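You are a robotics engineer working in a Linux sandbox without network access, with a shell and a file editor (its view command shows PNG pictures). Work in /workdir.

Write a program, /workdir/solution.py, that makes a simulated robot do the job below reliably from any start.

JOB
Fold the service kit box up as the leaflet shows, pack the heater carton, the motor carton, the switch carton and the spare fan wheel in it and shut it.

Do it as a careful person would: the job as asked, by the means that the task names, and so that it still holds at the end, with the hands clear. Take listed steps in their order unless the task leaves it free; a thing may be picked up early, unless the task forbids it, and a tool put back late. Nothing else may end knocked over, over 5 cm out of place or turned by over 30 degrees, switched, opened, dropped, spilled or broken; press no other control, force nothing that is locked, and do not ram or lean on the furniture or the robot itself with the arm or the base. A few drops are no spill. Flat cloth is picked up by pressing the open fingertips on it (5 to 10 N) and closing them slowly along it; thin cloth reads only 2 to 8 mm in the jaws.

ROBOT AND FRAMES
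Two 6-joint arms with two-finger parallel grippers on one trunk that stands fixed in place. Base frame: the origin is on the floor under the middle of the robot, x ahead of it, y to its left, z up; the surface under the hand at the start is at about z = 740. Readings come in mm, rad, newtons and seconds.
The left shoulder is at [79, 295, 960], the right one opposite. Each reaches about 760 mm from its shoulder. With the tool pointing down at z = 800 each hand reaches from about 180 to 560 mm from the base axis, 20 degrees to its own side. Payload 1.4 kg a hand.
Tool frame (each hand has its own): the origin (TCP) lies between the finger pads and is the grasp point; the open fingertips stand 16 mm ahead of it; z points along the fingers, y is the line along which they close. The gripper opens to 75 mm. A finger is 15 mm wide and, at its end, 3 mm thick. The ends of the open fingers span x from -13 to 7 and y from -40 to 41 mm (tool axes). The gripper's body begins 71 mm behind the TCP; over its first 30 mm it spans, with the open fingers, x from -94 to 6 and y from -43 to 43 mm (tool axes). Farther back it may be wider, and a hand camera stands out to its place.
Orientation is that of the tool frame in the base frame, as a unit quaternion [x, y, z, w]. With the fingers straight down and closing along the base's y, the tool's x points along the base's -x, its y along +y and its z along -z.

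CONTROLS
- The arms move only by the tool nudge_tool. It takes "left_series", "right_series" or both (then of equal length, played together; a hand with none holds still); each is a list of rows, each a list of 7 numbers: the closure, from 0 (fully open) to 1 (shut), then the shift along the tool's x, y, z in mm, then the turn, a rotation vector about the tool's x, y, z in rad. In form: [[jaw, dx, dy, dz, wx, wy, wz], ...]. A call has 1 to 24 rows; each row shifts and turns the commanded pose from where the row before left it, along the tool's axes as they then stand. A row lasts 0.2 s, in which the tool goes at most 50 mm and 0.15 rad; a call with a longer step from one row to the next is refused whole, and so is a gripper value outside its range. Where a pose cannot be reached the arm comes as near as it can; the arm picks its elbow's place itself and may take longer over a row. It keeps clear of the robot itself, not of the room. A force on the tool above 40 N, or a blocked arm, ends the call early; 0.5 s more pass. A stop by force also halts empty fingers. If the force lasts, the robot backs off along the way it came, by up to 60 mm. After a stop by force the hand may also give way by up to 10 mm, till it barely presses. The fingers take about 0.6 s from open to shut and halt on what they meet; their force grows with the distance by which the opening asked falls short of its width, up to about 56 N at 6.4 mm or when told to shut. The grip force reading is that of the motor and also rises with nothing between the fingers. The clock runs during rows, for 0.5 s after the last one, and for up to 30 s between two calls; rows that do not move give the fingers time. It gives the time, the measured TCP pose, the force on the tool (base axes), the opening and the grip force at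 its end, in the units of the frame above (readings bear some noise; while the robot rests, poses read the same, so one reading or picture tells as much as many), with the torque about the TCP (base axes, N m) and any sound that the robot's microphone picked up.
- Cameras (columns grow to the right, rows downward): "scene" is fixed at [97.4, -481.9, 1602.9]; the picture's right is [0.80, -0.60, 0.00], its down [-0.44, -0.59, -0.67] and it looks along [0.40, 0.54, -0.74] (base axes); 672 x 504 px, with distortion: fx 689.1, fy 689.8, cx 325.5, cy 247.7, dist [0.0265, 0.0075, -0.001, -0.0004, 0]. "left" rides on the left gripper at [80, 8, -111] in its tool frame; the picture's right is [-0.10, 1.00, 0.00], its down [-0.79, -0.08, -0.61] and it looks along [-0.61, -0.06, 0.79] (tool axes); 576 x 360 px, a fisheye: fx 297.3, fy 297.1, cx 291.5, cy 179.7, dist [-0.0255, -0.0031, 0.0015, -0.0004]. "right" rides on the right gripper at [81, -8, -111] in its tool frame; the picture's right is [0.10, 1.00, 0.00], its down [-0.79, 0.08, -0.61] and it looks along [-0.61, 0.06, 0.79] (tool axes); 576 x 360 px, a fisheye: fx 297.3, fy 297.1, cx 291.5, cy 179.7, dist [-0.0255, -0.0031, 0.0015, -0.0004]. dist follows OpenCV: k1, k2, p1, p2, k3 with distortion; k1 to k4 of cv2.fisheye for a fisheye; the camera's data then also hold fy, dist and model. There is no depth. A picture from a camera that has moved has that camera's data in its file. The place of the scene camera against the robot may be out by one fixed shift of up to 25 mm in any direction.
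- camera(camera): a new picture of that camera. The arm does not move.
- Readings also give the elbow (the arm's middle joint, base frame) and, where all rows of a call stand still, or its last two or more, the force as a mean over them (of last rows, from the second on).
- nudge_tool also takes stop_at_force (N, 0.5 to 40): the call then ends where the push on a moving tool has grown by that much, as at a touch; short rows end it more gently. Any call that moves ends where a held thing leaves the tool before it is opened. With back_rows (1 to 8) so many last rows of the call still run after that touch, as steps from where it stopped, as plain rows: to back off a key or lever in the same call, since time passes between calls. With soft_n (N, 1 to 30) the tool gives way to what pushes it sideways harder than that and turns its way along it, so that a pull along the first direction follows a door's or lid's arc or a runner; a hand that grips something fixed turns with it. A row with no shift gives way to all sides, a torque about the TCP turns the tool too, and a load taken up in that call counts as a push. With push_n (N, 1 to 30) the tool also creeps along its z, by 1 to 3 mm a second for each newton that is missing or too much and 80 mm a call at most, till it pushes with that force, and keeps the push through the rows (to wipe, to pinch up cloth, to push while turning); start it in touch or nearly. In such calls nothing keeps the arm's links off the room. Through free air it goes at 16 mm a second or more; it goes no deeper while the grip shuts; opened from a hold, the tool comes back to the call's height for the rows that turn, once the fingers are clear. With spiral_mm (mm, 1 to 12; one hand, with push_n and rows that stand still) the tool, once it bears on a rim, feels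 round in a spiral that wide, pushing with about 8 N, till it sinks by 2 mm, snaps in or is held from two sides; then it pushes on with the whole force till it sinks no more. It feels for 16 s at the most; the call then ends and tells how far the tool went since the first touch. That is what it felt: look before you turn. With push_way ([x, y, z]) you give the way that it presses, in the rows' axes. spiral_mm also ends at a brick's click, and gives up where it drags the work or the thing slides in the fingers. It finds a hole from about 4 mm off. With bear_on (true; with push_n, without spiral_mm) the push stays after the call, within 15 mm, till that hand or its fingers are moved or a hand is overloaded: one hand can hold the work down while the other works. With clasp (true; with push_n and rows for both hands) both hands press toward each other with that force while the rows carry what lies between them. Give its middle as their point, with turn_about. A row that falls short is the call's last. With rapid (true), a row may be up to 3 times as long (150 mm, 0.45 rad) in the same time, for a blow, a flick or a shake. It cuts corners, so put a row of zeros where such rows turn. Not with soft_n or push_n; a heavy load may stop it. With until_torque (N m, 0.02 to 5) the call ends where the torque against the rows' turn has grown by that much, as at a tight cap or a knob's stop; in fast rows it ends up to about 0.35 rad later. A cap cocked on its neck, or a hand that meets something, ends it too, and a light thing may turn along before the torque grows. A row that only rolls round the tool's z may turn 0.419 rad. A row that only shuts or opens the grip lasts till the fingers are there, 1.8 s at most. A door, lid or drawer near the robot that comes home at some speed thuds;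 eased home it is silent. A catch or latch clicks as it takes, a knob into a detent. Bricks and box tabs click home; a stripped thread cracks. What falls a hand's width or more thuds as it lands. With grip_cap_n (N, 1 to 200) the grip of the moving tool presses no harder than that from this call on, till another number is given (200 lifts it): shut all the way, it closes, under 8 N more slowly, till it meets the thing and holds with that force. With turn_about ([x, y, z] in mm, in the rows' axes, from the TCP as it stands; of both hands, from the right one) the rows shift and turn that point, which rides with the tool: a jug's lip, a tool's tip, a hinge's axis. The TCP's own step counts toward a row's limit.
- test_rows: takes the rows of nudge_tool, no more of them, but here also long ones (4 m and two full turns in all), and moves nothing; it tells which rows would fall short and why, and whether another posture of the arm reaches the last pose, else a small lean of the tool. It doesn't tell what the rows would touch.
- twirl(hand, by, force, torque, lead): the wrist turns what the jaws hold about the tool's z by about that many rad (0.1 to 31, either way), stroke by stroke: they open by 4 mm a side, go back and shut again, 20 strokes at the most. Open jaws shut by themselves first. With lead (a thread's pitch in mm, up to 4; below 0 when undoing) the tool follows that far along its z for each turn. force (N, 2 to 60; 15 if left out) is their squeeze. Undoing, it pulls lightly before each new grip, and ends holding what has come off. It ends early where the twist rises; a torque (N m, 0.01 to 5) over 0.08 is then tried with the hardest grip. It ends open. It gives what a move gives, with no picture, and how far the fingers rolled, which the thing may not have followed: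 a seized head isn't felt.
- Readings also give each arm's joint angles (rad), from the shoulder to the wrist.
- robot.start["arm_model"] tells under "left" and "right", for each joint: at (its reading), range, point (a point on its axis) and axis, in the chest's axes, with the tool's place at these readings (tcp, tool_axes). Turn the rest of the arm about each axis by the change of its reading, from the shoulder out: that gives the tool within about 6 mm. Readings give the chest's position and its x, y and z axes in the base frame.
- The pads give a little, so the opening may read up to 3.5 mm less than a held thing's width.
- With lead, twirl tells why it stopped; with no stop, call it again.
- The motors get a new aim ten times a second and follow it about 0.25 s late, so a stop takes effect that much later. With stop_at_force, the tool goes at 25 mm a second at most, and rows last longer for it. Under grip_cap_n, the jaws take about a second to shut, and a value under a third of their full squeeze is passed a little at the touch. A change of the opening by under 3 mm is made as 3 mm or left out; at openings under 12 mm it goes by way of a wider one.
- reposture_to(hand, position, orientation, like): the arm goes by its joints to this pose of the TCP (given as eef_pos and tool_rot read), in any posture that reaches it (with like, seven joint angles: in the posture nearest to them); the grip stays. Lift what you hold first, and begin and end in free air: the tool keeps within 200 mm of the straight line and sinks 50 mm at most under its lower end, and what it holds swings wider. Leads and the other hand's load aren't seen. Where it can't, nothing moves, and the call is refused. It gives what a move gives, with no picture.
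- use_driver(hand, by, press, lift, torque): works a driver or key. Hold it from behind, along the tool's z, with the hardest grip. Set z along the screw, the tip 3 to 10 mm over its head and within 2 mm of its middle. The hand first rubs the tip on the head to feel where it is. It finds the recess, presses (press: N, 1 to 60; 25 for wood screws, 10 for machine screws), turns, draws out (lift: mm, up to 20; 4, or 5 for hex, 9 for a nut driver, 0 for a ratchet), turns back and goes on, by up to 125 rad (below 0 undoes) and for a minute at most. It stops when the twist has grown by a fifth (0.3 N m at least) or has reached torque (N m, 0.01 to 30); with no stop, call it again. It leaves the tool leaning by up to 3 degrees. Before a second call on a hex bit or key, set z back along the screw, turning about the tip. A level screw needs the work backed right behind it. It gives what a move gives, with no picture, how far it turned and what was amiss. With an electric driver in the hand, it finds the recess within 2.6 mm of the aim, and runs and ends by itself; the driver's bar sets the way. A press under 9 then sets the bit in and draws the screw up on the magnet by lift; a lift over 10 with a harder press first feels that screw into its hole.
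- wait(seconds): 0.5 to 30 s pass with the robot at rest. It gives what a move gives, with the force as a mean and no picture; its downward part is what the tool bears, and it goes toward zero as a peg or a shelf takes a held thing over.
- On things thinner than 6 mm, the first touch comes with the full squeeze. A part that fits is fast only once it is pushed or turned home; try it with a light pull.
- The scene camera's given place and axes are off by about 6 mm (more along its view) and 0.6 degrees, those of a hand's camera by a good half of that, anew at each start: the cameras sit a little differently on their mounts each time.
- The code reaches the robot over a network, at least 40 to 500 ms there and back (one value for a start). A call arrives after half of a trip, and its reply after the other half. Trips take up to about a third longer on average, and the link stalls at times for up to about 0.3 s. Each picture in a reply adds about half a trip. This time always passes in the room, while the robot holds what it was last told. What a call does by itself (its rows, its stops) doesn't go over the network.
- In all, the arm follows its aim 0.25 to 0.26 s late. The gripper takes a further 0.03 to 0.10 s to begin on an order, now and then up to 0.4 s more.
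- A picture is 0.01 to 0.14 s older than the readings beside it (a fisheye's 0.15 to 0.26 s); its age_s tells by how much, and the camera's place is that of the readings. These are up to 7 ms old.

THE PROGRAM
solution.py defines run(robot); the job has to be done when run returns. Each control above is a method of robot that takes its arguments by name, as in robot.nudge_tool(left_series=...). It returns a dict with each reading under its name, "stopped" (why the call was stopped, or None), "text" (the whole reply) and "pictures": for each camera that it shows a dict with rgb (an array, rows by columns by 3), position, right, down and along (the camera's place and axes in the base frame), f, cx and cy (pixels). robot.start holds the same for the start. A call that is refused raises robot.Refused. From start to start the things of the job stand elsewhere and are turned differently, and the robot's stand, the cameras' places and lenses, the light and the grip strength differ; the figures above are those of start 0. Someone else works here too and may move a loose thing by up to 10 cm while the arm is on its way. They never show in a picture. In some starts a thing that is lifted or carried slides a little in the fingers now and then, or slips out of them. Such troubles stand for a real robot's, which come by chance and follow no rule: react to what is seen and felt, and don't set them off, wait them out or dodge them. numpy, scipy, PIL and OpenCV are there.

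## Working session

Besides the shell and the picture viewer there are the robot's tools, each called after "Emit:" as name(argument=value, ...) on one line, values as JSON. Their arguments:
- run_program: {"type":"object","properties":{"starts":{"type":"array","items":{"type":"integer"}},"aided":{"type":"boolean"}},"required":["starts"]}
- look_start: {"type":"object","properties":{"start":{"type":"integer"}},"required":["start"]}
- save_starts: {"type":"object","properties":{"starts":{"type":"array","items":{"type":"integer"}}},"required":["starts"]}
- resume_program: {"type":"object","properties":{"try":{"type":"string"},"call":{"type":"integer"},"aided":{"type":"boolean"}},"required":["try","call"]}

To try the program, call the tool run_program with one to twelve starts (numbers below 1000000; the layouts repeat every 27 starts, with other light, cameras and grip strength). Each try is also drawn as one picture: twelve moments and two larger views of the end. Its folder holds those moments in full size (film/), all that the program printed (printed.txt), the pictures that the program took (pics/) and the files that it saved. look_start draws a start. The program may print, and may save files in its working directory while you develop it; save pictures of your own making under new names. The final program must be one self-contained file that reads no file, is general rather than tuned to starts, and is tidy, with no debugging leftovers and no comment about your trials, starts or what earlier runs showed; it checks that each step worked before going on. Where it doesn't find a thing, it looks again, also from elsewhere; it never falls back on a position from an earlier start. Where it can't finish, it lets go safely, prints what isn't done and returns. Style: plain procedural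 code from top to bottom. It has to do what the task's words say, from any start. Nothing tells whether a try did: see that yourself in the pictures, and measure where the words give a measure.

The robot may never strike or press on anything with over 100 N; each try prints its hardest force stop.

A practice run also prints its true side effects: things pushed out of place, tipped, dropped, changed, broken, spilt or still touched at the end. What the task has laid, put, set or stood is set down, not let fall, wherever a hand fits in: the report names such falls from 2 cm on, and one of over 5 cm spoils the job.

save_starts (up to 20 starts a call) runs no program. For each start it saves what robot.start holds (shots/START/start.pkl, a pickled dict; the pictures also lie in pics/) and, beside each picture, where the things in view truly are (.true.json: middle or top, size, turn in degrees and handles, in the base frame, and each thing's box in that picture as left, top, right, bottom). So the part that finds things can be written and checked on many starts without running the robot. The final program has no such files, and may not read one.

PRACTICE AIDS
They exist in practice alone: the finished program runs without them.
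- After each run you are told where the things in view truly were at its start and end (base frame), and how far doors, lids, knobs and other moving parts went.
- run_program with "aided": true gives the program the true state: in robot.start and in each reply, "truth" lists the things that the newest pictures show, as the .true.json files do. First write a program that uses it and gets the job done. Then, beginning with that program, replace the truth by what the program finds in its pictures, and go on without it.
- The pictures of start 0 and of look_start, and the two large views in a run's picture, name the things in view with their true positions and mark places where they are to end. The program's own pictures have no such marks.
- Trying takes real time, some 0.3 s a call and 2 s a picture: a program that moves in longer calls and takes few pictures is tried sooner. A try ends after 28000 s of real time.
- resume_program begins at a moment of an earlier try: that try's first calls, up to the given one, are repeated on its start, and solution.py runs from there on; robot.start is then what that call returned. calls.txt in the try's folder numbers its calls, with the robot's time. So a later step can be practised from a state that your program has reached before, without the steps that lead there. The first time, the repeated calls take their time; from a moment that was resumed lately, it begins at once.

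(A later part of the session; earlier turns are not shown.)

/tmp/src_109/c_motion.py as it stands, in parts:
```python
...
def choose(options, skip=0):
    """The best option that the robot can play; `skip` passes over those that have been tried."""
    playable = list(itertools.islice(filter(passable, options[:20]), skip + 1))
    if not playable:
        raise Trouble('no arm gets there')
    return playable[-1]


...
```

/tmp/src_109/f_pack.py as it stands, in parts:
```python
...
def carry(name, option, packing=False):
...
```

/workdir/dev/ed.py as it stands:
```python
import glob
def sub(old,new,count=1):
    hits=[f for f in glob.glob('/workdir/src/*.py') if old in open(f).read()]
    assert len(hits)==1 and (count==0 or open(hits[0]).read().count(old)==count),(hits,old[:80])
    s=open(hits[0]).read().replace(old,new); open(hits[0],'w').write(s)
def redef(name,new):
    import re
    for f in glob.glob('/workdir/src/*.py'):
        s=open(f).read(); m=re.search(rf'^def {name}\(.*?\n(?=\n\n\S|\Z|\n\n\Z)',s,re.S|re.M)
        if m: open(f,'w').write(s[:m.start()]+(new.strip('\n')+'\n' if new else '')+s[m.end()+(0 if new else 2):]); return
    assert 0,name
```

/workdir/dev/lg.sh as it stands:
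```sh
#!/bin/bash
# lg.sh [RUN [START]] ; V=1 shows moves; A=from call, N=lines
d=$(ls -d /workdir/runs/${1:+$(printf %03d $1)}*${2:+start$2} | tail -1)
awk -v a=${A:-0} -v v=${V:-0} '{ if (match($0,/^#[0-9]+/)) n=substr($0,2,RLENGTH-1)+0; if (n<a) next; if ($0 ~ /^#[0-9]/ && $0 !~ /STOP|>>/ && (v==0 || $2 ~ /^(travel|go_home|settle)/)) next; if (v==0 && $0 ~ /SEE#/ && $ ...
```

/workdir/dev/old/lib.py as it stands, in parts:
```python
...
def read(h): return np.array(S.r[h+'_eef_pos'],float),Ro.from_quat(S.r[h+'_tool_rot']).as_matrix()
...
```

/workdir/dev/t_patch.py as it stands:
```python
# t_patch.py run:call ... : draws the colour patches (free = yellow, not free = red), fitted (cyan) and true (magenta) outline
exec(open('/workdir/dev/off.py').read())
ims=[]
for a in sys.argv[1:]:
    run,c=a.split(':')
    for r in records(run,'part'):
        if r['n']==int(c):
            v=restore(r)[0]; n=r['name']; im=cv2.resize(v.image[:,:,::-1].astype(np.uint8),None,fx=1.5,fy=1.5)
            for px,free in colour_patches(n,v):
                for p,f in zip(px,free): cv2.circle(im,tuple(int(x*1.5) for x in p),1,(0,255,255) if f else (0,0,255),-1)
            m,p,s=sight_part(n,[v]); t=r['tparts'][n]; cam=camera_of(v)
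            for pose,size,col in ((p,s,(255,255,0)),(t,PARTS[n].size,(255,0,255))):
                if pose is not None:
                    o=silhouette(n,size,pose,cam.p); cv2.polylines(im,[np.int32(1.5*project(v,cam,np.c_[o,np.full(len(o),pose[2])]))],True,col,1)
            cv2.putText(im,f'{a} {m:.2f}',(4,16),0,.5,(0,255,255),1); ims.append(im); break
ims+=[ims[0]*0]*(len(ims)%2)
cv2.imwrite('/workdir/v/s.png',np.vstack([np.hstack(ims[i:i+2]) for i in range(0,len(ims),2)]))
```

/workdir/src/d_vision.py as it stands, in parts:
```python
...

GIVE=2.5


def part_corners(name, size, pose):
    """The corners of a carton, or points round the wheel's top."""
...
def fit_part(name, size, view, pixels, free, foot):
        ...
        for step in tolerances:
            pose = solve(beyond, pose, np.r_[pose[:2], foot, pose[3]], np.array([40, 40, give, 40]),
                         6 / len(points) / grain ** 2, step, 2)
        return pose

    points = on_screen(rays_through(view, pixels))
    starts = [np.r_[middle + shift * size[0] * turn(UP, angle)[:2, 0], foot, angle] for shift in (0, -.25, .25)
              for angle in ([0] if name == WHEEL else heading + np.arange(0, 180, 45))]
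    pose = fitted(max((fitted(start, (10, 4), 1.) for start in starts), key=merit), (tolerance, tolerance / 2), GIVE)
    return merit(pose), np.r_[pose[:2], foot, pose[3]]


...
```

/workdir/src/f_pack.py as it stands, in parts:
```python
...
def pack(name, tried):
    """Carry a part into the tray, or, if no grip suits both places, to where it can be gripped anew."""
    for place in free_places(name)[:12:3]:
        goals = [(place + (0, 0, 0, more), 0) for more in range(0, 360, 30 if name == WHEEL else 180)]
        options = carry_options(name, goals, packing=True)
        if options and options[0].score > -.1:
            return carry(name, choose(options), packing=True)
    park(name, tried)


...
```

```bash
cd /workdir && python3 - <<'P'
exec(open('/workdir/dev/ed.py').read())
sub("GIVE=2.5\n\n\n","")
sub("(tolerance, tolerance / 2), GIVE)","(tolerance, tolerance / 2), 2.5)")
sub("return carry(name, choose(options), packing=True)","return carry(name, choose(options, tried // 3), packing=True)")
P
sed -i 's/o=silhouette(n,size,pose,cam.p); cv2.polylines(im,\[np.int32(1.5\*project(v,cam,np.c_\[o,np.full(len(o),pose\[2\])\]))\],True,col,1)/cv2.polylines(im,[cv2.convexHull(np.int32(1.5*project(v,cam,part_corners(n,size,pose))))],True,col,1)/' dev/t_patch.py; cat src/c_motion.py
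```

```text
# ---------------------------------------------------------------- moving

# A pose of the fingertips with an opening (None keeps it) and a force that the hand is to exert at a point.
Aim = namedtuple('Aim', 'p R width force at', defaults=(None, None, None))
Option = namedtuple('Option', 'score hand aims shape')


def other(hand):
    return HANDS[hand == 'left']


def call(control, **arguments):
    try:
        reply = getattr(S.robot, control)(**arguments)
    except S.robot.Refused as refusal:
        raise Trouble(f'{control} was refused: {refusal}')
    if control not in ('camera', 'test_rows'):
        S.reply = reply
        S.clicked |= 'click' in reply['text']
    return reply


def reading(hand):
    R = Rotation.from_quat(S.reply[hand + '_tool_rot']).as_matrix()
    return S.reply[hand + '_eef_pos'] + TIP * R[:, 2], R


def opening(hand):
    return S.reply[hand + '_opening']


def corrected(hand, q, errors=None):
    """Where the hand truly is at these joint readings, given the errors of the joints and of the shoulder's place."""
    errors = S.errors[hand] if errors is None else errors
    p, R = forward(hand, q + errors[:6] + sag(q))[:2]
    return Aim(p + errors[6:], R)


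def actual(hand):
    return corrected(hand, inverse(hand, *reading(hand))[0])


def joints(hand, aim):
    q = inverse(hand, aim.p - S.errors[hand][6:], aim.R)[0] - S.errors[hand][:6]
    return q - sag(q)


def command(hand, aim):
    """The pose to ask for: the soft joints have to be led beyond the aim to exert its force."""
    q = joints(hand, aim)
    if aim.force is not None:
        axes, places = forward(hand, q + S.errors[hand][:6])[2:]
        lever = (aim.p if aim.at is None else aim.at) - S.errors[hand][6:] - places
        q = q + np.cross(axes, lever / 1000) @ aim.force / STIFFNESS
    return forward(hand, q)[:2]


def in_box(p, R, width=None, force=None, at=None, pose=None):
    origin, axes = box_frame(pose)
    return Aim(origin + axes @ p, axes @ R * (1, S.mirror, 1), width,
               None if force is None else axes @ force, None if at is None else origin + axes @ at)


def to_box(aim):
    origin, axes = box_frame()
    return Aim((aim.p - origin) @ axes, axes.T @ aim.R * (1, S.mirror, 1), aim.width,
               None if aim.force is None else aim.force @ axes)


def clear_of(aim, up=0, back=0, width=None):
    """An aim without its force, raised and drawn back along the fingers."""
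    return Aim(aim.p + UP * up - back * aim.R[:, 2], aim.R, aim.width if width is None else width)


def row(start, end, jaw):
    (p, R), (p_end, R_end) = start, end
    shift = p_end - TIP * R_end[:, 2] - p + TIP * R[:, 2]
    return [float(value) for value in (jaw, *(shift @ R), *turn_vector(R.T @ R_end))]


def move(paths, step=25, spin=.12, again=2, **options):
    """Lead the hands together through their aims, by at most `step` mm and `spin` rad a row."""
    poses = {hand: [S.sent[hand]] for hand in paths}
    jaws = {hand: [S.jaws[hand]] for hand in paths}
    heading_for = []
    for index in range(max(map(len, paths.values()))):
        legs, count = {}, 1
        for hand, aims in paths.items():
            S.aim[hand] = aim = aims[min(index, len(aims) - 1)]
            (p, R), (p_end, R_end), jaw = poses[hand][-1], command(hand, aim), jaws[hand][-1]
            jaw_end = jaw if aim.width is None else np.clip(1 - aim.width / 75, 0, 1)
            legs[hand] = p, R, jaw, p_end - p, turn_vector(R.T @ R_end), jaw_end - jaw
            count = max(count, np.linalg.norm(p_end - p) / step, np.linalg.norm(legs[hand][4]) / spin)
        for share in np.linspace(0, 1, int(np.ceil(count)) + 1)[1:]:
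            heading_for.append(index)
            for hand, (p, R, jaw, shift, twist, closing) in legs.items():
                poses[hand].append((p + shift * share, R @ rotation(twist * share)))
                jaws[hand].append(np.clip(jaw + closing * share, 0, 1))
    rows = {hand: list(map(row, poses[hand], poses[hand][1:], jaws[hand][1:])) for hand in paths}
    for first in range(0, len(heading_for), 24):
        reply = call('nudge_tool', **{hand + '_series': rows[hand][first:first + 24] for hand in paths}, **options)
        ended = re.search(r'(?:stopped in|as the arm can:) row (\d+)', reply['stopped'] or reply['text'])
        last = min(len(heading_for), first + (int(ended[1]) if ended else 24))
        for hand in paths:
            S.sent[hand], S.jaws[hand] = poses[hand][last], jaws[hand][last]
        rest = {hand: aims[min(heading_for[last - 1], len(aims) - 1):] for hand, aims in paths.items()}
        if reply['stopped']:
            S.sent = {hand: reading(hand) for hand in HANDS}
            if again and not S.carried and 'left the tool' in reply['stopped']:
                return move({hand: rest.get(hand, []) + [S.aim[hand]] for hand in HANDS}, step, spin, again - 1, **options)
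            S.aim = {hand: actual(hand)._replace(width=opening(hand)) for hand in HANDS}
            raise Trouble(reply['stopped'])
        if 'out of reach' in reply['text']:
            for hand in paths:
                if f'{hand} hand out of reach' in reply['text']:
                    S.sent[hand], S.aim[hand] = reading(hand), actual(hand)._replace(width=opening(hand))
                    rest[hand] = [eased(hand, aim, .16 - .05 * again) for aim in rest[hand]]
            if again:
                return move(rest, step, spin, again - 1, **options)
            raise Trouble('a pose was out of reach')


def go(hand, aims, **options):
    move({hand: aims}, **options)


def follow(hand, aims, lead=0, gain=.8, **options):
    """Go through the aims with a lead that makes up for the arm's lag; gives the lead for what follows."""
    go(hand, [aim._replace(p=aim.p + lead) for aim in aims], **options)
    lead = lead + gain * (aims[-1].p - actual(hand).p)
    return lead * min(1, 35 / np.linalg.norm(lead))


def trace(hand, aims, lead=0, **options):
    for aim in aims:
        lead = follow(hand, [aim], lead, **options)
    return lead


def set_jaws(hand, width, rows=3, **options):
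    go(hand, [S.aim[hand]._replace(width=width)] * rows, **options)


def freedom(hand, aim):
    """How freely the arm takes an aim, in rad or in units of 100 mm; below zero it cannot."""
    sent = command(hand, aim)
    margins = [(hand_points(aim.p, aim.R, aim.width or 0)[HAND[:, 2] < -61, 2].min() - TABLE) / 100,
               inverse(hand, aim.p - S.errors[hand][6:], aim.R)[1] / 100]
    if aim.force is not None:
        margins += [1.25 - np.linalg.norm(sent[0] - aim.p) / 100,
                    3 * (.36 - np.linalg.norm(turn_vector(sent[1] @ aim.R.T)))]
    for p, R in [sent] + [aim[:2]] * (aim.force is not None):
        q, stretch = inverse(hand, p, R)
        points = hand_points(p, R, 40)
        trunk = np.interp(points[:, 2], [850, 930], [178, 150]) - 25 * (HAND[:, 0] > 55)
        margins += [(q - LOW).min(), (HIGH - q).min(), stretch / 100, (points[:, 0] - trunk).min() / 150,
                    (forward(hand, q)[3][3:, 0].min() - 165) / 200]
    return min(margins)


def eased(hand, aim, margin):
    """The aim, tilted about the fingertips as little as it takes to give the arm that much freedom."""
    tilted = (aim._replace(R=turn(sign * axis, angle) @ aim.R)
              for angle in range(0, 25, 3) for axis in np.eye(3) for sign in (1, -1))
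    return max(tilted, key=lambda pose: min(margin, freedom(hand, pose)))


def ranked(candidates, ignore=(), depth=0, gap=None):
    """Options, best first, from (hand, aims, penalty, shape). The hand has to clear the parts, and with `gap`
    also the card from `depth` behind the fingertips on, but for what `ignore` names."""
    options = []
    for hand, aims, penalty, shape in candidates:
        least = .3
        for aim in aims:
            least = min(least, freedom(hand, aim)) if least > 0 else least
        if least > 0:
            options.append(Option(least - penalty, hand, aims, shape))

    def fits(option):
        points = np.array([hand_points(aim.p, aim.R, aim.width or 0) for aim in option.aims])
        return part_gap(points.reshape(-1, 3), ignore) > 3 and (
            gap is None or card_gap(points[:, HAND[:, 2] <= -depth].reshape(-1, 3), ignore) > gap)

    return list(itertools.islice(filter(fits, sorted(options, key=lambda option: -option.score)), 250))


def passable(*options):
    """Ask the robot whether it can play these options one after the other."""
    rows, last = {hand: [] for hand in HANDS}, dict(S.sent)
    for _, hand, aims, _ in options:
        start, end = joints(hand, S.aim[hand]), joints(hand, aims[0])
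        for aim in [corrected(hand, start + (end - start) * share) for share in (.33, .66)] + list(aims):
            rows[hand].append(row(last[hand], command(hand, aim), .5))
            rows[other(hand)].append([.5] + [0.] * 6)
            last[hand] = command(hand, aim)
    return 'fall short' not in call('test_rows', **{hand + '_series': rows[hand] for hand in HANDS})['text']


def choose(options, skip=0):
    """The best option that the robot can play; `skip` passes over those that have been tried."""
    playable = list(itertools.islice(filter(passable, options[:20]), skip + 1))
    if not playable:
        raise Trouble('no arm gets there')
    return playable[-1]


def arm_gap(hand, aim):
    return apart(arm_balls(hand, aim.p, aim.R), arm_balls(other(hand), *actual(other(hand))[:2]))


def room(hand, aim):
    """Clearance of a hand, and of what it carries, from the card, the parts, the table and the other arm."""
    points = hand_points(aim.p, aim.R, aim.width)
    if S.carried and S.carried[0] == hand:
        points = np.vstack([points, aim.p + S.carried[1] @ aim.R.T])
    return min(card_gap(points), part_gap(points), points[:, 2].min() - TABLE, arm_gap(hand, aim) - 10,
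               20 + 200 * freedom(hand, aim))


def travel(hand, aim, step=40):
    """Swing through free air to an aim, by a higher way if the direct one is not clear."""
    def raised(pose, height):
        return np.clip(joints(hand, clear_of(pose, height)), LOW + .1, HIGH - .1)

    start = S.aim[hand]
    width = 75 * (1 - S.jaws[hand]) if aim.width is None else aim.width
    routes = [[]] + [[raised(start, height), raised(aim, height)] for height in (40, 90, 150)]
    routes += [[raised(start, height), joints(hand, home(hand)), raised(aim, height)] for height in (60, 130)]
    wanted = min(22, room(hand, clear_of(start, width=width)), room(hand, clear_of(aim, width=width))) - 3
    paths = []
    for route in routes:
        route = [joints(hand, start)] + route + [joints(hand, aim)]
        path = [corrected(hand, q)._replace(width=width) for a, b in zip(route, route[1:])
                for q in np.linspace(a, b, int(abs(b - a).max() / .1) + 2)[1:]]
        paths.append((min(room(hand, pose) for pose in path), path))
        if paths[-1][0] >= wanted:
            break
    go(hand, max(paths, key=lambda entry: entry[0])[1], step=step, spin=.145)


def home(hand):
    """Beside the box and well above it, with the camera on it."""
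    return Aim(np.array([330., 280 * SIDE[hand], 945]), turn(EX, -35 * SIDE[hand]) @ frame(-UP, -EX), 75)


def settle(hand):
    """Name the commanded pose outright, as the relative steps add up small errors."""
    p, R = S.sent[hand]
    call('reposture_to', hand=hand, position=(p - TIP * R[:, 2]).tolist(),
         orientation=Rotation.from_matrix(R).as_quat().tolist())


def go_home(hand):
    if np.linalg.norm(S.aim[hand].p - home(hand).p) > 1:
        S.errors[hand] = S.usual_errors[hand]
        travel(hand, home(hand)._replace(width=None))
        set_jaws(hand, 75, grip_cap_n=200)
        settle(hand)


def pointing(hand, p, lean, side=0, roll=0):
    """Fingers down at p, leaning away from the shoulder and to the side, and rolled."""
    out = unit((p - shoulder(hand)) * (1, 1, 0))
    return frame(out * np.tan(np.radians(lean)) + cross(UP, out) * np.tan(np.radians(side)) - UP, turn(UP, roll) @ -out)
```

```bash
cd /workdir && cat src/e_fold.py
```

```text
# ---------------------------------------------------------------- trying, checking and trying again

def withdraw(hand):
    """Let go of whatever the hand holds or presses and go home."""
    if S.carried and S.carried[0] == hand:
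        set_down(hand)
    if np.linalg.norm(S.aim[hand].p - home(hand).p) > 1:
        here = actual(hand)._replace(width=opening(hand) + 20 * (opening(hand) > .8))
        go(hand, [here, here, eased(hand, clear_of(here, 55, 25), .08)], step=12)
        go_home(hand)


def back_off():
    for hand in 2 * sorted(HANDS, key=lambda hand: -actual(hand).p[2]):
        try:
            withdraw(hand)
        except Trouble as trouble:
            print(f'The {hand} hand is hindered: {trouble}')


def insist(task, done, act, tries=4, anyway=False):
    """Act until the task is seen to be done, and with `anyway` at least once. `act` is told how often it was tried."""
    for tried in range(tries):
        if not anyway and done():
            return
        try:
            act(tried)
            anyway = False
        except Trouble as trouble:
            print(f'Could not {task} this time: {trouble}')
            back_off()
            if S.sightings:
                review(PANELS)
    if not done():
        raise GiveUp(task)


def work_on_box(task, done, act, tries=4, anyway=False, end=0):
    """Insist on a task at the working place. After a miss, an `end` of the box is brought toward easy reach."""
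    def attempt(tried):
        if S.place is not None:
            centre_box(np.add(S.place, (14 * end * (tried > 0), 0, 0)), 9 if tried else 24)
        act(tried)

    insist(task, done, attempt, tries, anyway)


def fold_to(name, least, how, wanted=0):
    """Work on a panel until it stays at `least`; one try is made in any case if it falls short of `wanted`."""
    work_on_box(f'fold the {name}', lambda: S.angles[name] >= least, lambda tried: how(name, tried),
                anyway=S.angles[name] < wanted, end=np.sign(PANELS[name].hinge[0]))


# ---------------------------------------------------------------- holding the blank down and moving it

def hold_aim(hand, spot, shape, press=None, lift=0):
    p = in_box([*spot, CARD], np.eye(3)).p
    R = pointing(hand, p, *shape)
    return Aim(p + UP * (lift + 4 * np.hypot(*R[:2, 2])), R, 0, press and press * unit(.2 * R[:, 2] - UP))


def swept(option):
    aims = [clear_of(aim) for aim in option.aims] + [aim for aim in option.aims if aim.force is not None]
    return np.vstack([arm_balls(option.hand, *command(option.hand, aim)) for aim in aims])


def with_hold(options, spots, skip=0):
    """Choose one of the options, and press the blank down with the other hand where it is not in the way."""
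    lying = [name for name, (R, _) in folded(S.angles).items() if R[2, 2] > cos(12)]
    shapes = list(itertools.product((10, 25, 40), (-40, -20, 0, 20, 40), (0, -55, 55, -105, 105)))
    holds, pairs = {}, []
    for hand in {other(work.hand) for work in options[:30]}:
        found = ranked(((hand, [hold_aim(hand, spot, shape, lift=75), hold_aim(hand, spot, shape, 20)],
                         (shape[0] + abs(shape[1])) / 900 + rank / 200, (spot, shape))
                        for rank, spot in enumerate(spots) for shape in shapes), lying, gap=8)
        holds[hand] = [(hold, swept(hold._replace(aims=hold.aims[1:]))) for hold in found]
    for work in options[:30]:
        balls, scored = swept(work), []
        for hold, held in holds[other(work.hand)]:
            gap = min(70, apart(balls, held))
            score = min(work.score, hold.score, (gap - 15) / 100) + .2 * (work.score + hold.score + gap / 300)
            scored.append((score, hold, work))
        pairs += sorted(scored, key=lambda pair: -pair[0])[:1]
    pairs.sort(key=lambda pair: -pair[0])
    playable = list(itertools.islice((pair[1:] for pair in pairs[:15] if passable(*pair[1:])), skip + 1))
    if not playable:
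        raise Trouble('the two arms do not get there together')
    hold, work = playable[-1]
    travel(hold.hand, hold.aims[0])
    go(hold.hand, [hold_aim(hold.hand, *hold.shape, lift=12)])
    go(hold.hand, [hold_aim(hold.hand, *hold.shape), hold.aims[1]], step=5)
    return work


def finish(hand, unsure=()):
    """Take the working hand and then the holding hand away, and see how the box stands."""
    go_home(hand)
    holder = other(hand)
    if S.aim[holder].force is not None:
        go(holder, [clear_of(S.aim[holder]), clear_of(S.aim[holder], 75)], step=15)
    review(unsure)


def upright(name, lean, flip):
    """Fingers down and closing across the hinge of a panel, leaning along that hinge."""
    return turn(PANELS[name].out, lean) @ frame(-UP, flip * hinge_axis(name))


def on_hinge(name, offset):
    return PANELS[name].hinge + offset * abs(hinge_axis(name))


def wall_aim(pose, angle, name, offset, R, width, lift=0):
    """Fingers astride a side; they go deeper while it is still free to lean out and slip from them."""
    p = on_hinge(name, offset) + 30 * cos(angle) * PANELS[name].out + UP * (lift + (30 if S.latched else 18))
    return in_box(p, R, width, pose=pose)


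def offset_to(goal):
    return np.r_[goal[:2] - S.pose[:2], wrap(goal[2] - S.pose[2])]


def shift_box(goal, tried):
    """Take the box by a standing side and slide it to the goal, or as far toward it as the arm allows."""
    walls, width = [name for name in SIDES if S.angles[name] > 45], 32 if S.latched else 56
    shapes = [(name, offset, upright(name, lean, flip), abs(lean) / 300) for name in walls
              for offset in (-20, 20) for lean in (-20, 0, 20) for flip in (1, -1)]

    def plan(share, name, *grip):
        start = wall_aim(S.pose, S.angles[name], name, *grip, width)
        end = wall_aim(S.pose + share * offset_to(goal), 90, name, *grip, width, 3)
        return [clear_of(start, back=65), start, end, clear_of(end, back=65)]

    _, hand, aims, (share, *grip) = choose(ranked(
        (hand, plan(share, *shape[:3]), shape[3] + (1 - share) / 2, (share, *shape[:3]))
        for hand in HANDS for shape in shapes for share in (1, .6, .3)), tried // 2)
    travel(hand, aims[0])
    look(hand)
    aims, way = plan(share, *grip), share * offset_to(goal)
    go(hand, aims[:2], step=12)
    set_jaws(hand, 0, grip_cap_n=200)
    if not 1 < opening(hand) < 8:
        raise Trouble('the side is not between the fingers')
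    go(hand, [wall_aim(S.pose + way * k, 90, *grip, 0, 3) for k in np.linspace(0, 1, 5)[1:]], step=12, spin=.08)
    end = aims[2]._replace(width=0)
    go(hand, [end._replace(p=end.p + (end.p - actual(hand).p) * (.8, .8, 0))])
    S.pose = S.pose + way
    set_jaws(hand, width)
    go(hand, aims[3:], step=12)
    finish(hand, walls)


# Where both arms reach the box well: how far ahead, how far away from the lid hand, and how far the lid is turned to it.
FOLDING, TIPPING, SHUTTING = (400, 35, 82), (408, 30, 82), (400, 45, 92)


def work_pose(place):
    return np.multiply(place, (1., S.mirror, -S.mirror))


def centre_box(place, tolerance):
    goal, tolerances = work_pose(place), itertools.count(tolerance, 3)
    insist('bring the box in front of the robot', lambda: abs(offset_to(goal) * (1, 1, 3)).max() < next(tolerances),
           lambda tried: shift_box(goal, tried), 6)


def work_at(place, tolerance):
    S.place = place
    centre_box(place, tolerance)


# ---------------------------------------------------------------- raising a panel from the table

def scoop_aim(name, offset, R, inside, tilt, span, press=0, lift=0, width=None, share=0):
    """One fingertip on the card, `inside` from the crease, the other `span` farther out; tilted about the first."""
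    out, T = PANELS[name].out, turn(hinge_axis(name), tilt)
    inner = on_hinge(name, offset) + UP * (CARD / 2 + lift + 6 * abs(R[2, 0])) - out * inside
    R = T @ R
    force = press * unit(.45 * R[:, 2] * (tilt > 10) - UP) if press else None
    return in_box(inner + T @ out * span / 2, R, span if width is None else width, force, inner + T @ out * span * share)


def scoop_options(name, offsets, hands, tilts=(48, 42, 36)):
    length, candidates = PANELS[name].length, []
    for hand, offset, lean, flip, tilt in itertools.product(hands, offsets, range(-30, 31, 6), (1, -1), tilts):
        shape = name, offset, upright(name, lean, flip)
        aims = [scoop_aim(*shape, 10, 0, length + 17, lift=70), scoop_aim(*shape, 0, -3, length, 20),
                scoop_aim(*shape, 0, tilt, length, 16)]
        candidates.append((hand, aims, abs(lean) / 400 + (48 - tilt) / 120, (shape, tilt)))
    return ranked(candidates, [name], depth=41, gap=6)


def ratchet(option, goal, strokes=8):
    """Pinch a panel between its crease and its edge and tilt it up, stroke by stroke, until it stays at `goal`."""
    hand, (shape, tilt) = option.hand, option.shape
    name, length = shape[0], PANELS[shape[0]].length

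    def aim(*place, **more):
        return scoop_aim(*shape, *place, **more)

    travel(hand, option.aims[0])
    look(hand)
    go(hand, [aim(10, 0, length + 17, lift=20)], step=15)
    for _ in range(strokes):
        angle = max(0, S.angles[name])
        if angle >= goal:
            break
        span = length * cos(angle + 3) + CARD * sin(angle)
        go(hand, [aim(8, -3, span + 17, lift=8), aim(8, -3, span + 17), aim(8, -3, span + 17, 20, share=.35)], step=5)
        if angle < 10:
            width = length - 6
            go(hand, [aim(8 - 2 * k, -3, length + 8 - 2 * k, 20, width=length + 9 - 3 * k, share=.35)
                      for k in range(5)], step=2, grip_cap_n=200)
        else:
            width = 0
            go(hand, [aim(2, -3, span + 2, 19, width=0, share=.2)] * 6, step=4, grip_cap_n=15)
            span = opening(hand)
        go(hand, [aim(0, angle, span, press, width=width) for angle, press in ((6, 20), (.55 * tilt, 19), (tilt, 16))],
           step=4, spin=.045)
        span = opening(hand)
        wide = min(length + 17, span + 45)
        go(hand, [aim(0, tilt - 20, span, 8, width=width), aim(0, tilt - 20, span, 2, width=span + 4),
                  aim(5, tilt - 22, wide, lift=6), aim(8, 0, wide, lift=14)], step=8, spin=.07)
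        S.angles[name] = angle + 12
        look(hand, [name])
    go(hand, [clear_of(S.aim[hand], 65)], step=15)
    finish(hand, [name])


# ---------------------------------------------------------------- pushing a raised panel over

def crease_torque(name, angle):
    """What it takes to bend a crease that far, in N mm."""
    length = np.ptp(PANELS[name].outline @ hinge_axis(name)[:2])
    return 2.3 * length * np.radians(min(angle, .35 * angle + 10.4))


def push_aim(name, angles, spot, R, push=0, gap=0, fingers=SHUT_FINGERS):
    """Shut fingers against the outer face of a panel, with their tips at the blank's point `spot`."""
    axes, shift = folded(bent(angles))[name]
    points = np.array([*spot[:2], 0]) + fingers @ R.T @ axes
    points = points[outside(points[:, :2], PANELS[name].outline) < .5]
    touch = points[points[:, 2].argmax()]
    p = np.maximum(shift + axes @ [*spot[:2], -touch[2] - gap], (-np.inf, -np.inf, CARD))
    return in_box(p, R, 0, axes[:, 2] * push if push else None, shift + axes @ [*touch[:2], 0])


def one_finger(R, direction):
    """The shut fingers' surface without the back of the finger that lies toward `direction`."""
    keep = SHUT_FINGERS[:, 1] * (R[:, 1] @ direction) < 0
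    return SHUT_FINGERS * np.c_[np.ones(len(keep)), keep, np.ones(len(keep))]


def push_shapes(spot, facing, weight):
    """Ways for either hand to point down at a spot: hand, tool axes, penalty. Tool x should lie toward `facing`."""
    p = in_box(spot, np.eye(3)).p
    for hand, lean, side, roll in itertools.product(HANDS, (0, 12, 24), (-15, 0, 15), (0, -50, 50, -100, 100)):
        R = to_box(Aim(p, pointing(hand, p, lean, side, roll))).R
        yield hand, R, (lean + abs(side)) / 200 + weight * (1 - R[:, 0] @ facing)


def push(plan, shapes, spots, tried, unsure, steady=False, **clearance):
    """Hold the blank at one of `spots` and play a plan, which gives the ways in, along and out for a shape."""
    def outline(shape):
        way_in, arc, way_out = plan(*shape)
        return [*way_in[:2], arc[0], arc[len(arc) * 5 // 9], arc[-1], way_out[0]]

    options = ranked(((hand, outline(shape), penalty, shape) for hand, shape, penalty in shapes), **clearance)
    _, hand, aims, shape = with_hold(options, spots, tried)
    travel(hand, aims[0])
    look(hand)
    way_in, arc, way_out = plan(*shape)
    go(hand, way_in, step=12)
    lead = 0
    for first in range(0, len(arc), 2):
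        lead = follow(hand, arc[first:first + 2], lead * steady, step=8, spin=.08)
    follow(hand, arc[-1:], lead * steady, step=8)
    go(hand, way_out, step=12)
    finish(hand, unsure)


def crease_side(name, tried):
    """Push a side far over, so that it springs back to nearly upright."""
    panel, far = PANELS[name], 132
    radius = panel.length - 16

    def plan(offset, R, weight):
        def aim(angle, *load):
            return push_aim(name, {name: angle}, on_hinge(name, offset) + panel.out * radius, R, *load)

        start = S.angles[name]
        arc = [aim(angle, .6 * crease_torque(name, angle) / np.interp(angle, [90, 115], [panel.length, radius])
                   * min(1, (angle - start) / (.35 * angle + 10.4)))
               for angle in np.linspace(start, far, int((far - start) / 12) + 2)]
        press = aim(150, 1)._replace(force=box_frame()[1] @ (-.2 * panel.out - UP) * weight)
        way_out = [press] * 6 + [aim(132, 4), aim(110, 1.5, 2), aim(88, 0, 12), clear_of(aim(88, 0, 12), 60)]
        return [clear_of(aim(start, 0, 12), 70), aim(start, 0, 12)], arc, way_out

    shapes = [(hand, (offset, R, weight), penalty + (22 - weight) / 50) for offset in (-35, 0, 35) for weight in (22, 17)
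              for hand, R, penalty in push_shapes(on_hinge(name, offset), -panel.out, .1)]
    across = -panel.out[0]
    spots = [(45 * across, 0), (45 * across, 45), (45 * across, -45), (30 * across, 93), (30 * across, -93)]
    push(plan, shapes, spots, tried, [name], steady=True)


def nudge_side(name, tried):
    """Stand a side upright again after the work on its ears has let it sag."""
    spot = on_hinge(name, -35) + PANELS[name].out * 32

    def plan(R):
        start, end = (push_aim(name, {name: angle}, spot, R, 0, 12) for angle in (S.angles[name], 78))
        return [clear_of(start, 70), start], [push_aim(name, {name: 92}, spot, R, 3)], [end, clear_of(end, 70)]

    shapes = [(hand, (R,), penalty) for hand, R, penalty in push_shapes(spot, UP, 0)]
    push(plan, shapes, [(0, 25), (-30, 25), (30, 25), (0, 60), (0, 93)], 0, [name])


def fold_ear(name, tried, far=145):
    """Swing an ear round, well past the right angle."""
    panel = PANELS[name]
    side = panel.parent

    def plan(R):
        def aim(angle, *load):
            give = np.interp(angle, [0, 30, 90, 150], [0, 6, 0, -6]) * (S.angles['front'] < 60)
            return push_aim(name, {name: angle, side: S.angles[side] + give}, panel.hinge + panel.out * 42, R, *load)

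        start = S.angles[name]
        arc = [aim(angle, crease_torque(name, angle) / 42) for angle in np.linspace(start, far, int((far - start) / 15) + 2)]
        way_out = [aim(far - 25), aim(far - 50, 0, 2), aim(80, 0, 8)]
        return [clear_of(aim(start, 0, 10), 75), aim(start, 0, 10)], arc, way_out + [clear_of(way_out[-1], 70)]

    corner = np.sign(panel.hinge) * (86.5, 65.5, 0)
    shapes = [(hand, (R,), penalty) for hand, R, penalty in push_shapes(corner, -np.sign(corner) * (.2, 1, 0), .15)]
    away = -panel.out[1]
    spots = [(0, 35 * away), (45, 35 * away), (-45, 35 * away), (0, 0)]
    if away > 0 or S.angles['front'] < 20:
        spots.insert(0, (0, 93 * away))
    push(plan, shapes, spots, tried, [name, side])


def iron_wing(name, tried):
    """Lay a wing flat on the lid, so that it springs back to just over upright and slips into the tray."""
    panel, far = PANELS[name], 178
    axis = hinge_axis(name)

    def plan(offset, side, roll, most):
        start = S.angles[name]

        def aim(angle, load=0, gap=0, back=0):
            lean = np.interp(angle, [70, 110, 150], [-5, most / 3, most] if abs(roll) < 50 else [10, .6 * most, most])
            R = turn(axis, lean) @ turn(panel.out, side) @ turn(UP, roll) @ frame(-UP, panel.out)
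            radius = np.interp(angle, [70, 150, 178], [15, 17, 23])
            force = (crease_torque(name, angle) / np.interp(angle, [140, 165], [panel.length, radius])
                     * min(1, (angle - start) / (.4 * angle + 8.4)))
            return push_aim(name, {name: angle, 'back': back, 'lid': 0}, on_hinge(name, offset) + panel.out * radius,
                            R, force * load, gap)

        first, last = aim(start, 0, 12, S.angles['back']), aim(95, 0, 14, 8)
        return ([clear_of(first, 65), first, aim(start, back=S.angles['back'] / 2), aim(start)],
                [aim(angle, 1) for angle in np.linspace(start, far, 9)],
                [aim(155, .5), aim(135, .3, 1), aim(115, .1, 4), last, clear_of(last, 60)])

    rolls = [(roll, most, abs(roll) / 300 + (32 - most) / 150) for roll in (-30, 0, 30) for most in (32, 24)]
    rolls += [(roll, most, .03 + (50 - most) / 150) for roll in (-105, -90, 90, 105) for most in (50, 44)]
    shapes = [(S.lid_hand, (offset, side, roll, most), abs(side) / 200 + penalty)
              for offset in (0, 14) for side in (-20, -10, 0, 10, 20) for roll, most, penalty in rolls]
    push(plan, shapes, TRAY_SPOTS, tried, [name, 'flap'], ignore=(name, 'lid'), gap=5)


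TRAY_SPOTS = [(0, -35), (-40, -35), (40, -35)]


# ---------------------------------------------------------------- the front wall

SQUEEZES = 6, 6, 5, 4, 3, 7, 3, 0, 5, 0
ROLL_X = 58  # where along the wall the fingers work, so that the gripper's body comes to lie over the other tab


# Angles of the front wall, its top strip and the inner wall; the fingertip's reach along the inner wall; the tilt of
# the hand; its force inward and downward; and how far outside the front wall the other fingertip is, once it is open.
RAISE_WAY = ((4, 3, 40, 14, 45, 1, 0), (15, 5, 42, 15, 45, 1.4, -.7), (35, 8, 46, 18, 45, 2.9, .3),
             (55, 9, 48, 21, 45, 3.4, 1.8), (68, 11, 52, 24, 50, 2.6, 2.7, 8))
OVER_WAY = ((83, 9, 50, 36, 50, 3, 1.7, 0), (84, 11, 64, 37, 37, 2.2, 2.5, 0), (85, 12, 80, 36, 22, 1.4, 4.5, 0))
PRESS_WAY = ((86, 10, 92, 36, 12, 1, 8, 1), (87, 10, 98, 36, 8, 0, 14, 1), (88, 10, 104, 36, 4, 0, 20, 2),
             (89, 12, 111, 37, 0, 0, 23, 2), (89, 14, 118, 37, 0, 0, 26, 2))
BARRED_ABOVE = 70, 60, 47, 43, 34  # a fingertip still higher than this after each press is held up by the ears


def roll_aim(R0, front, top, inner, reach, tilt, inward=0, down=0, gap=None):
    T, width = turn(EX, tilt), 0
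    p = to_box(push_aim('inner', {'front': front, 'top': top, 'inner': inner}, (ROLL_X, -125 - reach), T @ R0,
                        fingers=SHUT_FINGERS if gap is None else one_finger(R0, -EY))).p
    if gap is not None:
        normal = np.array([0, sin(front), cos(front)])
        width = ((p - PANELS['front'].hinge) @ normal + CARD / 2 + gap) / (T @ EY @ normal)
    return in_box(p - T @ EY * width / 2, T @ R0, width, inward * EY - down * UP, p)


def tip_inner_wall(hand, R0, lead, shift):
    """Press the inner wall down over the ears. They bar its way unless the front wall is just short of upright."""
    def aim(way):
        aim = roll_aim(R0, *way)
        return aim._replace(p=aim.p + box_frame()[1] @ EY * shift)

    lead = trace(hand, [aim(way) for way in OVER_WAY for _ in range(2)], lead, step=6, spin=.08)
    for way, barred in zip(PRESS_WAY, BARRED_ABOVE):
        lead = follow(hand, [aim(way)] * 4, lead * (1, 1, 0), step=4, spin=.06)
        height = actual(hand).p[2] - TABLE
        if not 34 < height < barred:
            break
    return height <= 34


def heel_aim(lean, height, width, press=0):
    """Fingers astride the doubled wall, leaning so far that the heel of the gripper bears on its top."""
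    R, p = upright('inner', lean, -1), np.array([ROLL_X, -65, height])
    return in_box(p, R, width, -UP * press if press else None, p + R @ [-90, 0, -87])


def roll_front_wall(tried):
    """Stand the front wall up, roll its inner half over the ears and press until the tabs click into the slots."""
    hand, R0 = other(S.lid_hand), upright('inner', 16, -1)

    def plan():
        front, top, inner = (S.angles[name] for name in ('front', 'top', 'inner'))
        if front + top + inner > 135:
            astride = roll_aim(R0, front, top, inner, 26, 45, gap=10)
            return [clear_of(astride, 20, 55), clear_of(astride, 8, 10), astride]
        touch = roll_aim(R0, front, top, min(inner, 18 + front), np.interp(front, [0, 40], [34, 18]), 45)
        start = in_box(to_box(touch).p - 18 * EY, to_box(touch).R, 0)
        return [clear_of(start, 60), start, touch] + [roll_aim(R0, *way) for way in RAISE_WAY if way[0] > 1.2 * front]

    outline = plan()[:2] + [roll_aim(R0, *way) for way in (RAISE_WAY[0], RAISE_WAY[3], OVER_WAY[0], PRESS_WAY[-1])]
    with_hold([Option(.2, hand, outline + [heel_aim(27, 17, 13, 27)], None)],
              [(0, 25), (0, 10), (-30, 25), (30, 25), (-30, 45), (0, 45)])
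    travel(hand, outline[0])
    look(hand)
    go(hand, plan()[:2], step=8)
    lead = trace(hand, plan()[2:], gain=.7, step=6, spin=.08, grip_cap_n=200)
    S.angles.update(front=50, top=12, inner=50)  # where the wall springs back to if it does not lock
    if not any(tip_inner_wall(hand, R0, lead / 2, shift) for shift in (0, 3.5, -3.5, 7)):
        raise Trouble('the inner wall does not give way')
    go(hand, [roll_aim(R0, 90, 25, 133, 38, 0, 0, 6, 1)._replace(width=0)] * 7, step=4, spin=.06)
    S.angles.update(top=40, inner=70)
    if not 5 < opening(hand) < 20:
        raise Trouble('the inner wall did not come down')
    go(hand, [heel_aim(16, 22, 13)] * 3 + [heel_aim(27, 22, 13)] * 3, step=4, spin=.06)
    S.clicked = False
    for press in (14, 26):
        go(hand, [heel_aim(27, 17, 13, press)] * 5, step=4, spin=.06)
    for squeeze in SQUEEZES:  # a squeeze brings the tabs over their slots, and they drop in as it ends
        S.latched = S.clicked
        for width in (8 if S.latched else squeeze, 13):
            go(hand, [heel_aim(27, 17, width, 27)] * 5, step=4, spin=.06)
        if S.latched:
            break
    S.latched = S.clicked
    go(hand, [heel_aim(27, 23, 13), heel_aim(27, 23, 30), eased(hand, clear_of(heel_aim(16, 23, 30), 55, 15), .08)], step=8)
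    S.angles.update(LOCKED if S.latched else {})
    finish(hand, ['front', 'top', 'inner'] + SIDES + FRONT_EARS)


# ---------------------------------------------------------------- the back wall

def tip_aim(offset, R0, angle, width, press=0):
    """The fingers round the front wall of the tray, which is tipped by `angle` about the back wall's crease."""
    T, crease = turn(EX, -angle), on_hinge('back', offset)
    return in_box(crease + T @ [0, -134.5, 24], T @ R0, width, -UP * press if press else None, crease)


def crease_back_wall(tried):
    """Fold the back wall by tipping the tray up onto it and down again, with the table holding the lid."""
    shapes = [(offset, upright('inner', lean, flip), abs(lean) / 500)
              for offset in (0, -45, 45) for lean in range(-32, 33, 8) for flip in (1, -1)]
    candidates = [(S.lid_hand, [clear_of(tip_aim(offset, R0, 0, 36), back=60), tip_aim(offset, R0, 0, 36),
                                tip_aim(offset, R0, 45, 9, 8), tip_aim(offset, R0, 88, 9, 8)],
                   penalty + abs(offset) / 1000, (offset, R0)) for offset, R0, penalty in shapes]
    _, hand, aims, grip = choose(ranked(candidates, ['front', 'top', 'inner'] + FRONT_EARS, gap=6), tried)
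    travel(hand, aims[0])
    look(hand)
    go(hand, [tip_aim(*grip, 0, 36)], step=12)
    set_jaws(hand, 0, 6, grip_cap_n=22)
    if not 5 < opening(hand) < 16:
        raise Trouble('the front wall is not between the fingers')
    go(hand, [tip_aim(*grip, angle, 0, min(8, angle / 4)) for angle in (*range(11, 89, 11), 88)], step=12, spin=.09)
    go(hand, [tip_aim(*grip, angle, 0, 3) for angle in (*range(77, -1, -11), 0)], step=12, spin=.09)
    go(hand, [tip_aim(*grip, 0, width) for width in (0, 20, 36)] + [clear_of(tip_aim(*grip, 0, 36), back=60)], step=12)
    S.angles['back'] = 35
    finish(hand, ['back'])


def flatten_lid(tried):
    """Press the lid down onto the table again, where its wings and its flap can be pinched up."""
    def plan(R):
        def aim(back, press=0, lift=0):
            axes, shift = folded(bent({'back': back, 'lid': 0}))['lid']
            return in_box(shift + axes @ [0, 140, CARD + lift], R, 0, -axes[:, 2] * press if press else None)

        start = S.angles['back']
        arc = [aim(start * k, press) for k, press in ((.7, 2), (.4, 4), (.1, 6), (0, 14))]
        return [clear_of(aim(start, 0, 15), 70), aim(start, 0, 15)], arc, [aim(0), clear_of(aim(0), 80)]

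    shapes = [(hand, (R,), penalty) for hand, R, penalty in push_shapes(np.array([0, 140, 0]), UP, 0)
              if hand == S.lid_hand]
    push(plan, shapes, TRAY_SPOTS, tried, ['back'], ignore=('lid', 'back'), gap=8)
```

```bash
cd /workdir && A=85 V=1 N=62 W=200 dev/lg.sh 109 14; grep -n "stopped\|STOP" runs/109_start14/log.txt | cut -c1-330
```

```text
   SEE#89 review 478,82,-84  err [-1.3, -1.7, -0.8] 
##### step 2 raise the first side (call 89) t=126
=== fold the near side try 0 (call 89, step 2)
   OPT raise_side<raise_first_side left 0.08 36 z-5,31,-95 x-2,-95,-31 24
   SEE#93 look<ratchet 479,83,-84  err [-0.5, -0.6, -0.9]  tip 0,-1,-1
#94 ratchet<raise_side l:109,-34,27 e-1,1,2 F1,-1,1 o65 g0
#95 ratchet<raise_side l:115,-37,1 e4,-2,-2 F-1,1,19 o65 g0
#96 ratchet<raise_side l:115,-38,1 e4,-3,-3 F0,0,18 o48 g10
#97 ratchet<raise_side l:108,-35,15 e2,0,-4 F3,-2,15 o42 g0
#98 ratchet<raise_side l:111,-35,17 e0,0,-2 F-5,3,-2 o65 g0
   SEE#100 look<ratchet 478,84,-84 NS=39 err [-2.7, -0.5, 0.1] NS=39/0 BAD tip 0,0,-1
#101 ratchet<raise_side l:110,-38,1 e4,-3,-3 F-3,1,19 o55 g0
#102 ratchet<raise_side l:111,-38,1 e7,-3,-3 F2,-1,18 o48 g10
#103 ratchet<raise_side l:99,-33,3 e-7,2,-16 F-7,1,9 o0 g25 | NS=2
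#104 ratchet<raise_side l:101,-35,17 e0,0,-1 F-3,0,-1 o45 g0
   SEE#106 look<ratchet 481,87,-83 NS=0 err [-1.6, -1.4, -1.0]  tip 1,0,-2
#107 ratchet<raise_side l:116,-39,0 e5,-4,-3 F-2,0,19 o65 g0
#108 ratchet<raise_side l:111,-37,3 e0,-2,0 F1,0,0 o46 g0 |  STOP stopped in row 7 (left hand): the force on the tool passed its limit at 40 N (the readings are from after the stop); the commanded pos
   TROUBLE stopped in row 7 (left hand): the force on the tool passed its limit at 40 N (the readings are from after the stop); the commanded pose is now the measured one
#109 withdraw<back_off r:197,361,277 e1,1,-2 F0,-3,0 o75 g0
#113 withdraw<back_off l:116,-47,76 e4,-2,-6 F0,1,-1 o66 g0
   SEE#120 review<raise_first_side 483,87,-83  err [-1.2, -1, -0.8] 
=== fold the near side try 1 (call 120, step 2)
   OPT raise_side<raise_first_side left 0.04 36 z-5,31,-95 x-2,-95,-31 20
   SEE#125 look<ratchet 483,87,-83  err [-0.9, -1.5, -0.8]  tip -1,-1,-1
#126 ratchet<raise_side l:108,0,27 e-1,0,3 F0,0,2 o66 g0
#127 ratchet<raise_side l:115,-4,1 e4,-4,-2 F-2,0,18 o65 g0
#128 ratchet<raise_side l:112,0,4 e1,0,1 F0,-1,0 o46 g0 | NS=4 STOP stopped in row 7 (left hand): the force on the tool passed its limit at 40 N (the readings are from after the stop); the commanded p
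   TROUBLE stopped in row 7 (left hand): the force on the tool passed its limit at 40 N (the readings are from after the stop); the commanded pose is now the measured one
#129 withdraw<back_off r:201,359,279 e1,0,-3 F1,-2,-3 o75 g0
#133 withdraw<back_off l:118,-10,77 e5,-2,-6 F0,1,-1 o69 g0
   SEE#140 review<raise_first_side 484,87,-82  err [-0.2, -0.5, -0.4] 
=== fold the near side try 2 (call 140, step 2)
   OPT raise_side<raise_first_side left 0.02 36 z-5,41,-91 x-2,-91,-41 21
   SEE#146 look<ratchet 484,86,-82  err [-0.7, -0.9, -0.4]  tip -1,-1,-1
#147 ratchet<raise_side l:108,-34,28 e-1,1,2 F1,0,0 o65 g0
#148 ratchet<raise_side l:117,-41,0 e6,-6,-3 F-1,-1,19 o65 g0
#149 ratchet<raise_side l:115,-42,1 e5,-7,-4 F0,0,20 o47 g7
#150 ratchet<raise_side l:107,-38,16 e1,-3,-4 F3,-5,16 o45 g11 | NS=41
#151 ratchet<raise_side l:112,-35,19 e1,0,-1 F0,-1,-1 o65 g0 | NS=16
   SEE#153 look<ratchet 481,87,-82 NS=0 err [-3, -0.4, 0.1] NS=0/16 BAD tip -1,-1,-1
#154 ratchet<raise_side l:116,-39,1 e5,-4,-3 F-2,-1,19 o65 g0
#155 ratchet<raise_side l:115,-40,1 e4,-5,-3 F-1,1,19 o47 g5
#156 ratchet<raise_side l:106,-36,16 e0,-1,-4 F2,-3,15 o44 g6 | NS=55
#157 ratchet<raise_side l:113,-35,18 e1,0,-2 F-3,1,-1 o65 g0 | NS=24
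   SEE#159 look<ratchet 479,87,-81 NS=38 err [-2.6, -0.8, -0.4] NS=38/24 BAD tip 0,0,-1
#160 ratchet<raise_side l:112,-40,1 e6,-5,-3 F-1,0,18 o55 g0
#161 ratchet<raise_side l:111,-41,1 e7,-6,-4 F1,-1,18 o44 g9
#162 ratchet<raise_side l:103,-37,15 e-1,-2,-3 F-1,-4,15 o41 g12 | NS=63
#163 ratchet<raise_side l:112,-35,18 e1,0,-1 F-4,1,-1 o66 g0 | NS=30
   SEE#165 look<ratchet 477,88,-81 NS=42 err [-3, 0, 0.0] NS=42/30 BAD tip 0,0,-1
#166 ratchet<raise_side l:111,-40,1 e6,-5,-3 F-2,2,20 o54 g0
#167 ratchet<raise_side l:107,-40,1 e3,-5,-4 F2,-1,18 o36 g6 | NS=41
#168 ratchet<raise_side l:89,-36,4 e-12,-1,-12 F-4,0,13 o5 g16 | NS=115
#169 ratchet<raise_side l:105,-36,19 e2,-1,-1 F-1,-1,-1 o50 g0 | NS=62
   SEE#171 look<ratchet 478,87,-80 NS=63 err [-2.3, -0.2, -0.2]  tip 0,-1,0
#172 ratchet<raise_side l:105,-39,81 e2,-1,-3 F0,0,-1 o50 g0
   SEE#179 review 478,86,-80 NS=61 err [-1.7, -0.8, -0.1] 
=== bring the box in front of the robot try 0 (call 179, step 2)
   OPT shift_box<centre_box left 0.30 1 near side -20 z0,0,-100 x0,-100,0 26
   SEE#183 look<shift_box 479,88,-80  err [-1.5, 0.5, -0.1]  tip 0,-1,-2
#184 shift_box<centre_box l:100,-18,21 e0,2,2 F1,-1,0 o56 g0
94:#108 ratchet:1308<raise_side l:111,-37,3 e0,-2,0 F1,0,0 o46 g0 |  STOP stopped in row 7 (left hand): the force on the tool passed its limit at 40 N (the readings are from after the stop); the commanded pose is now the mea
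95:   TROUBLE stopped in row 7 (left hand): the force on the tool passed its limit at 40 N (the readings are from after the stop); the commanded pose is now the measured one
111:#128 ratchet:1308<raise_side l:112,0,4 e1,0,1 F0,-1,0 o46 g0 | NS=4 STOP stopped in row 7 (left hand): the force on the tool passed its limit at 40 N (the readings are from after the stop); the commanded pose is now the mea
112:   TROUBLE stopped in row 7 (left hand): the force on the tool passed its limit at 40 N (the readings are from after the stop); the commanded pose is now the measured one
227:#270 ratchet:1318<raise_side l:-111,-34,23 e1,1,5 F0,1,1 o41 g0 | FS=29 STOP stopped in row 4 (left hand): the held thing left the tool; the commanded pose is now the measured one
945:#1112 swing_lid_over:1865<tuck_flap r:-9,254,18 e-9,96,-78 F0,-1,0 o45 g0 |  STOP stopped in row 9 (right hand): the force on the tool passed its limit at 40 N (the readings are from after the stop); the commanded pose is now the me
946:   TROUBLE stopped in row 9 (right hand): the force on the tool passed its limit at 40 N (the readings are from after the stop); the commanded pose is now the measured one
```

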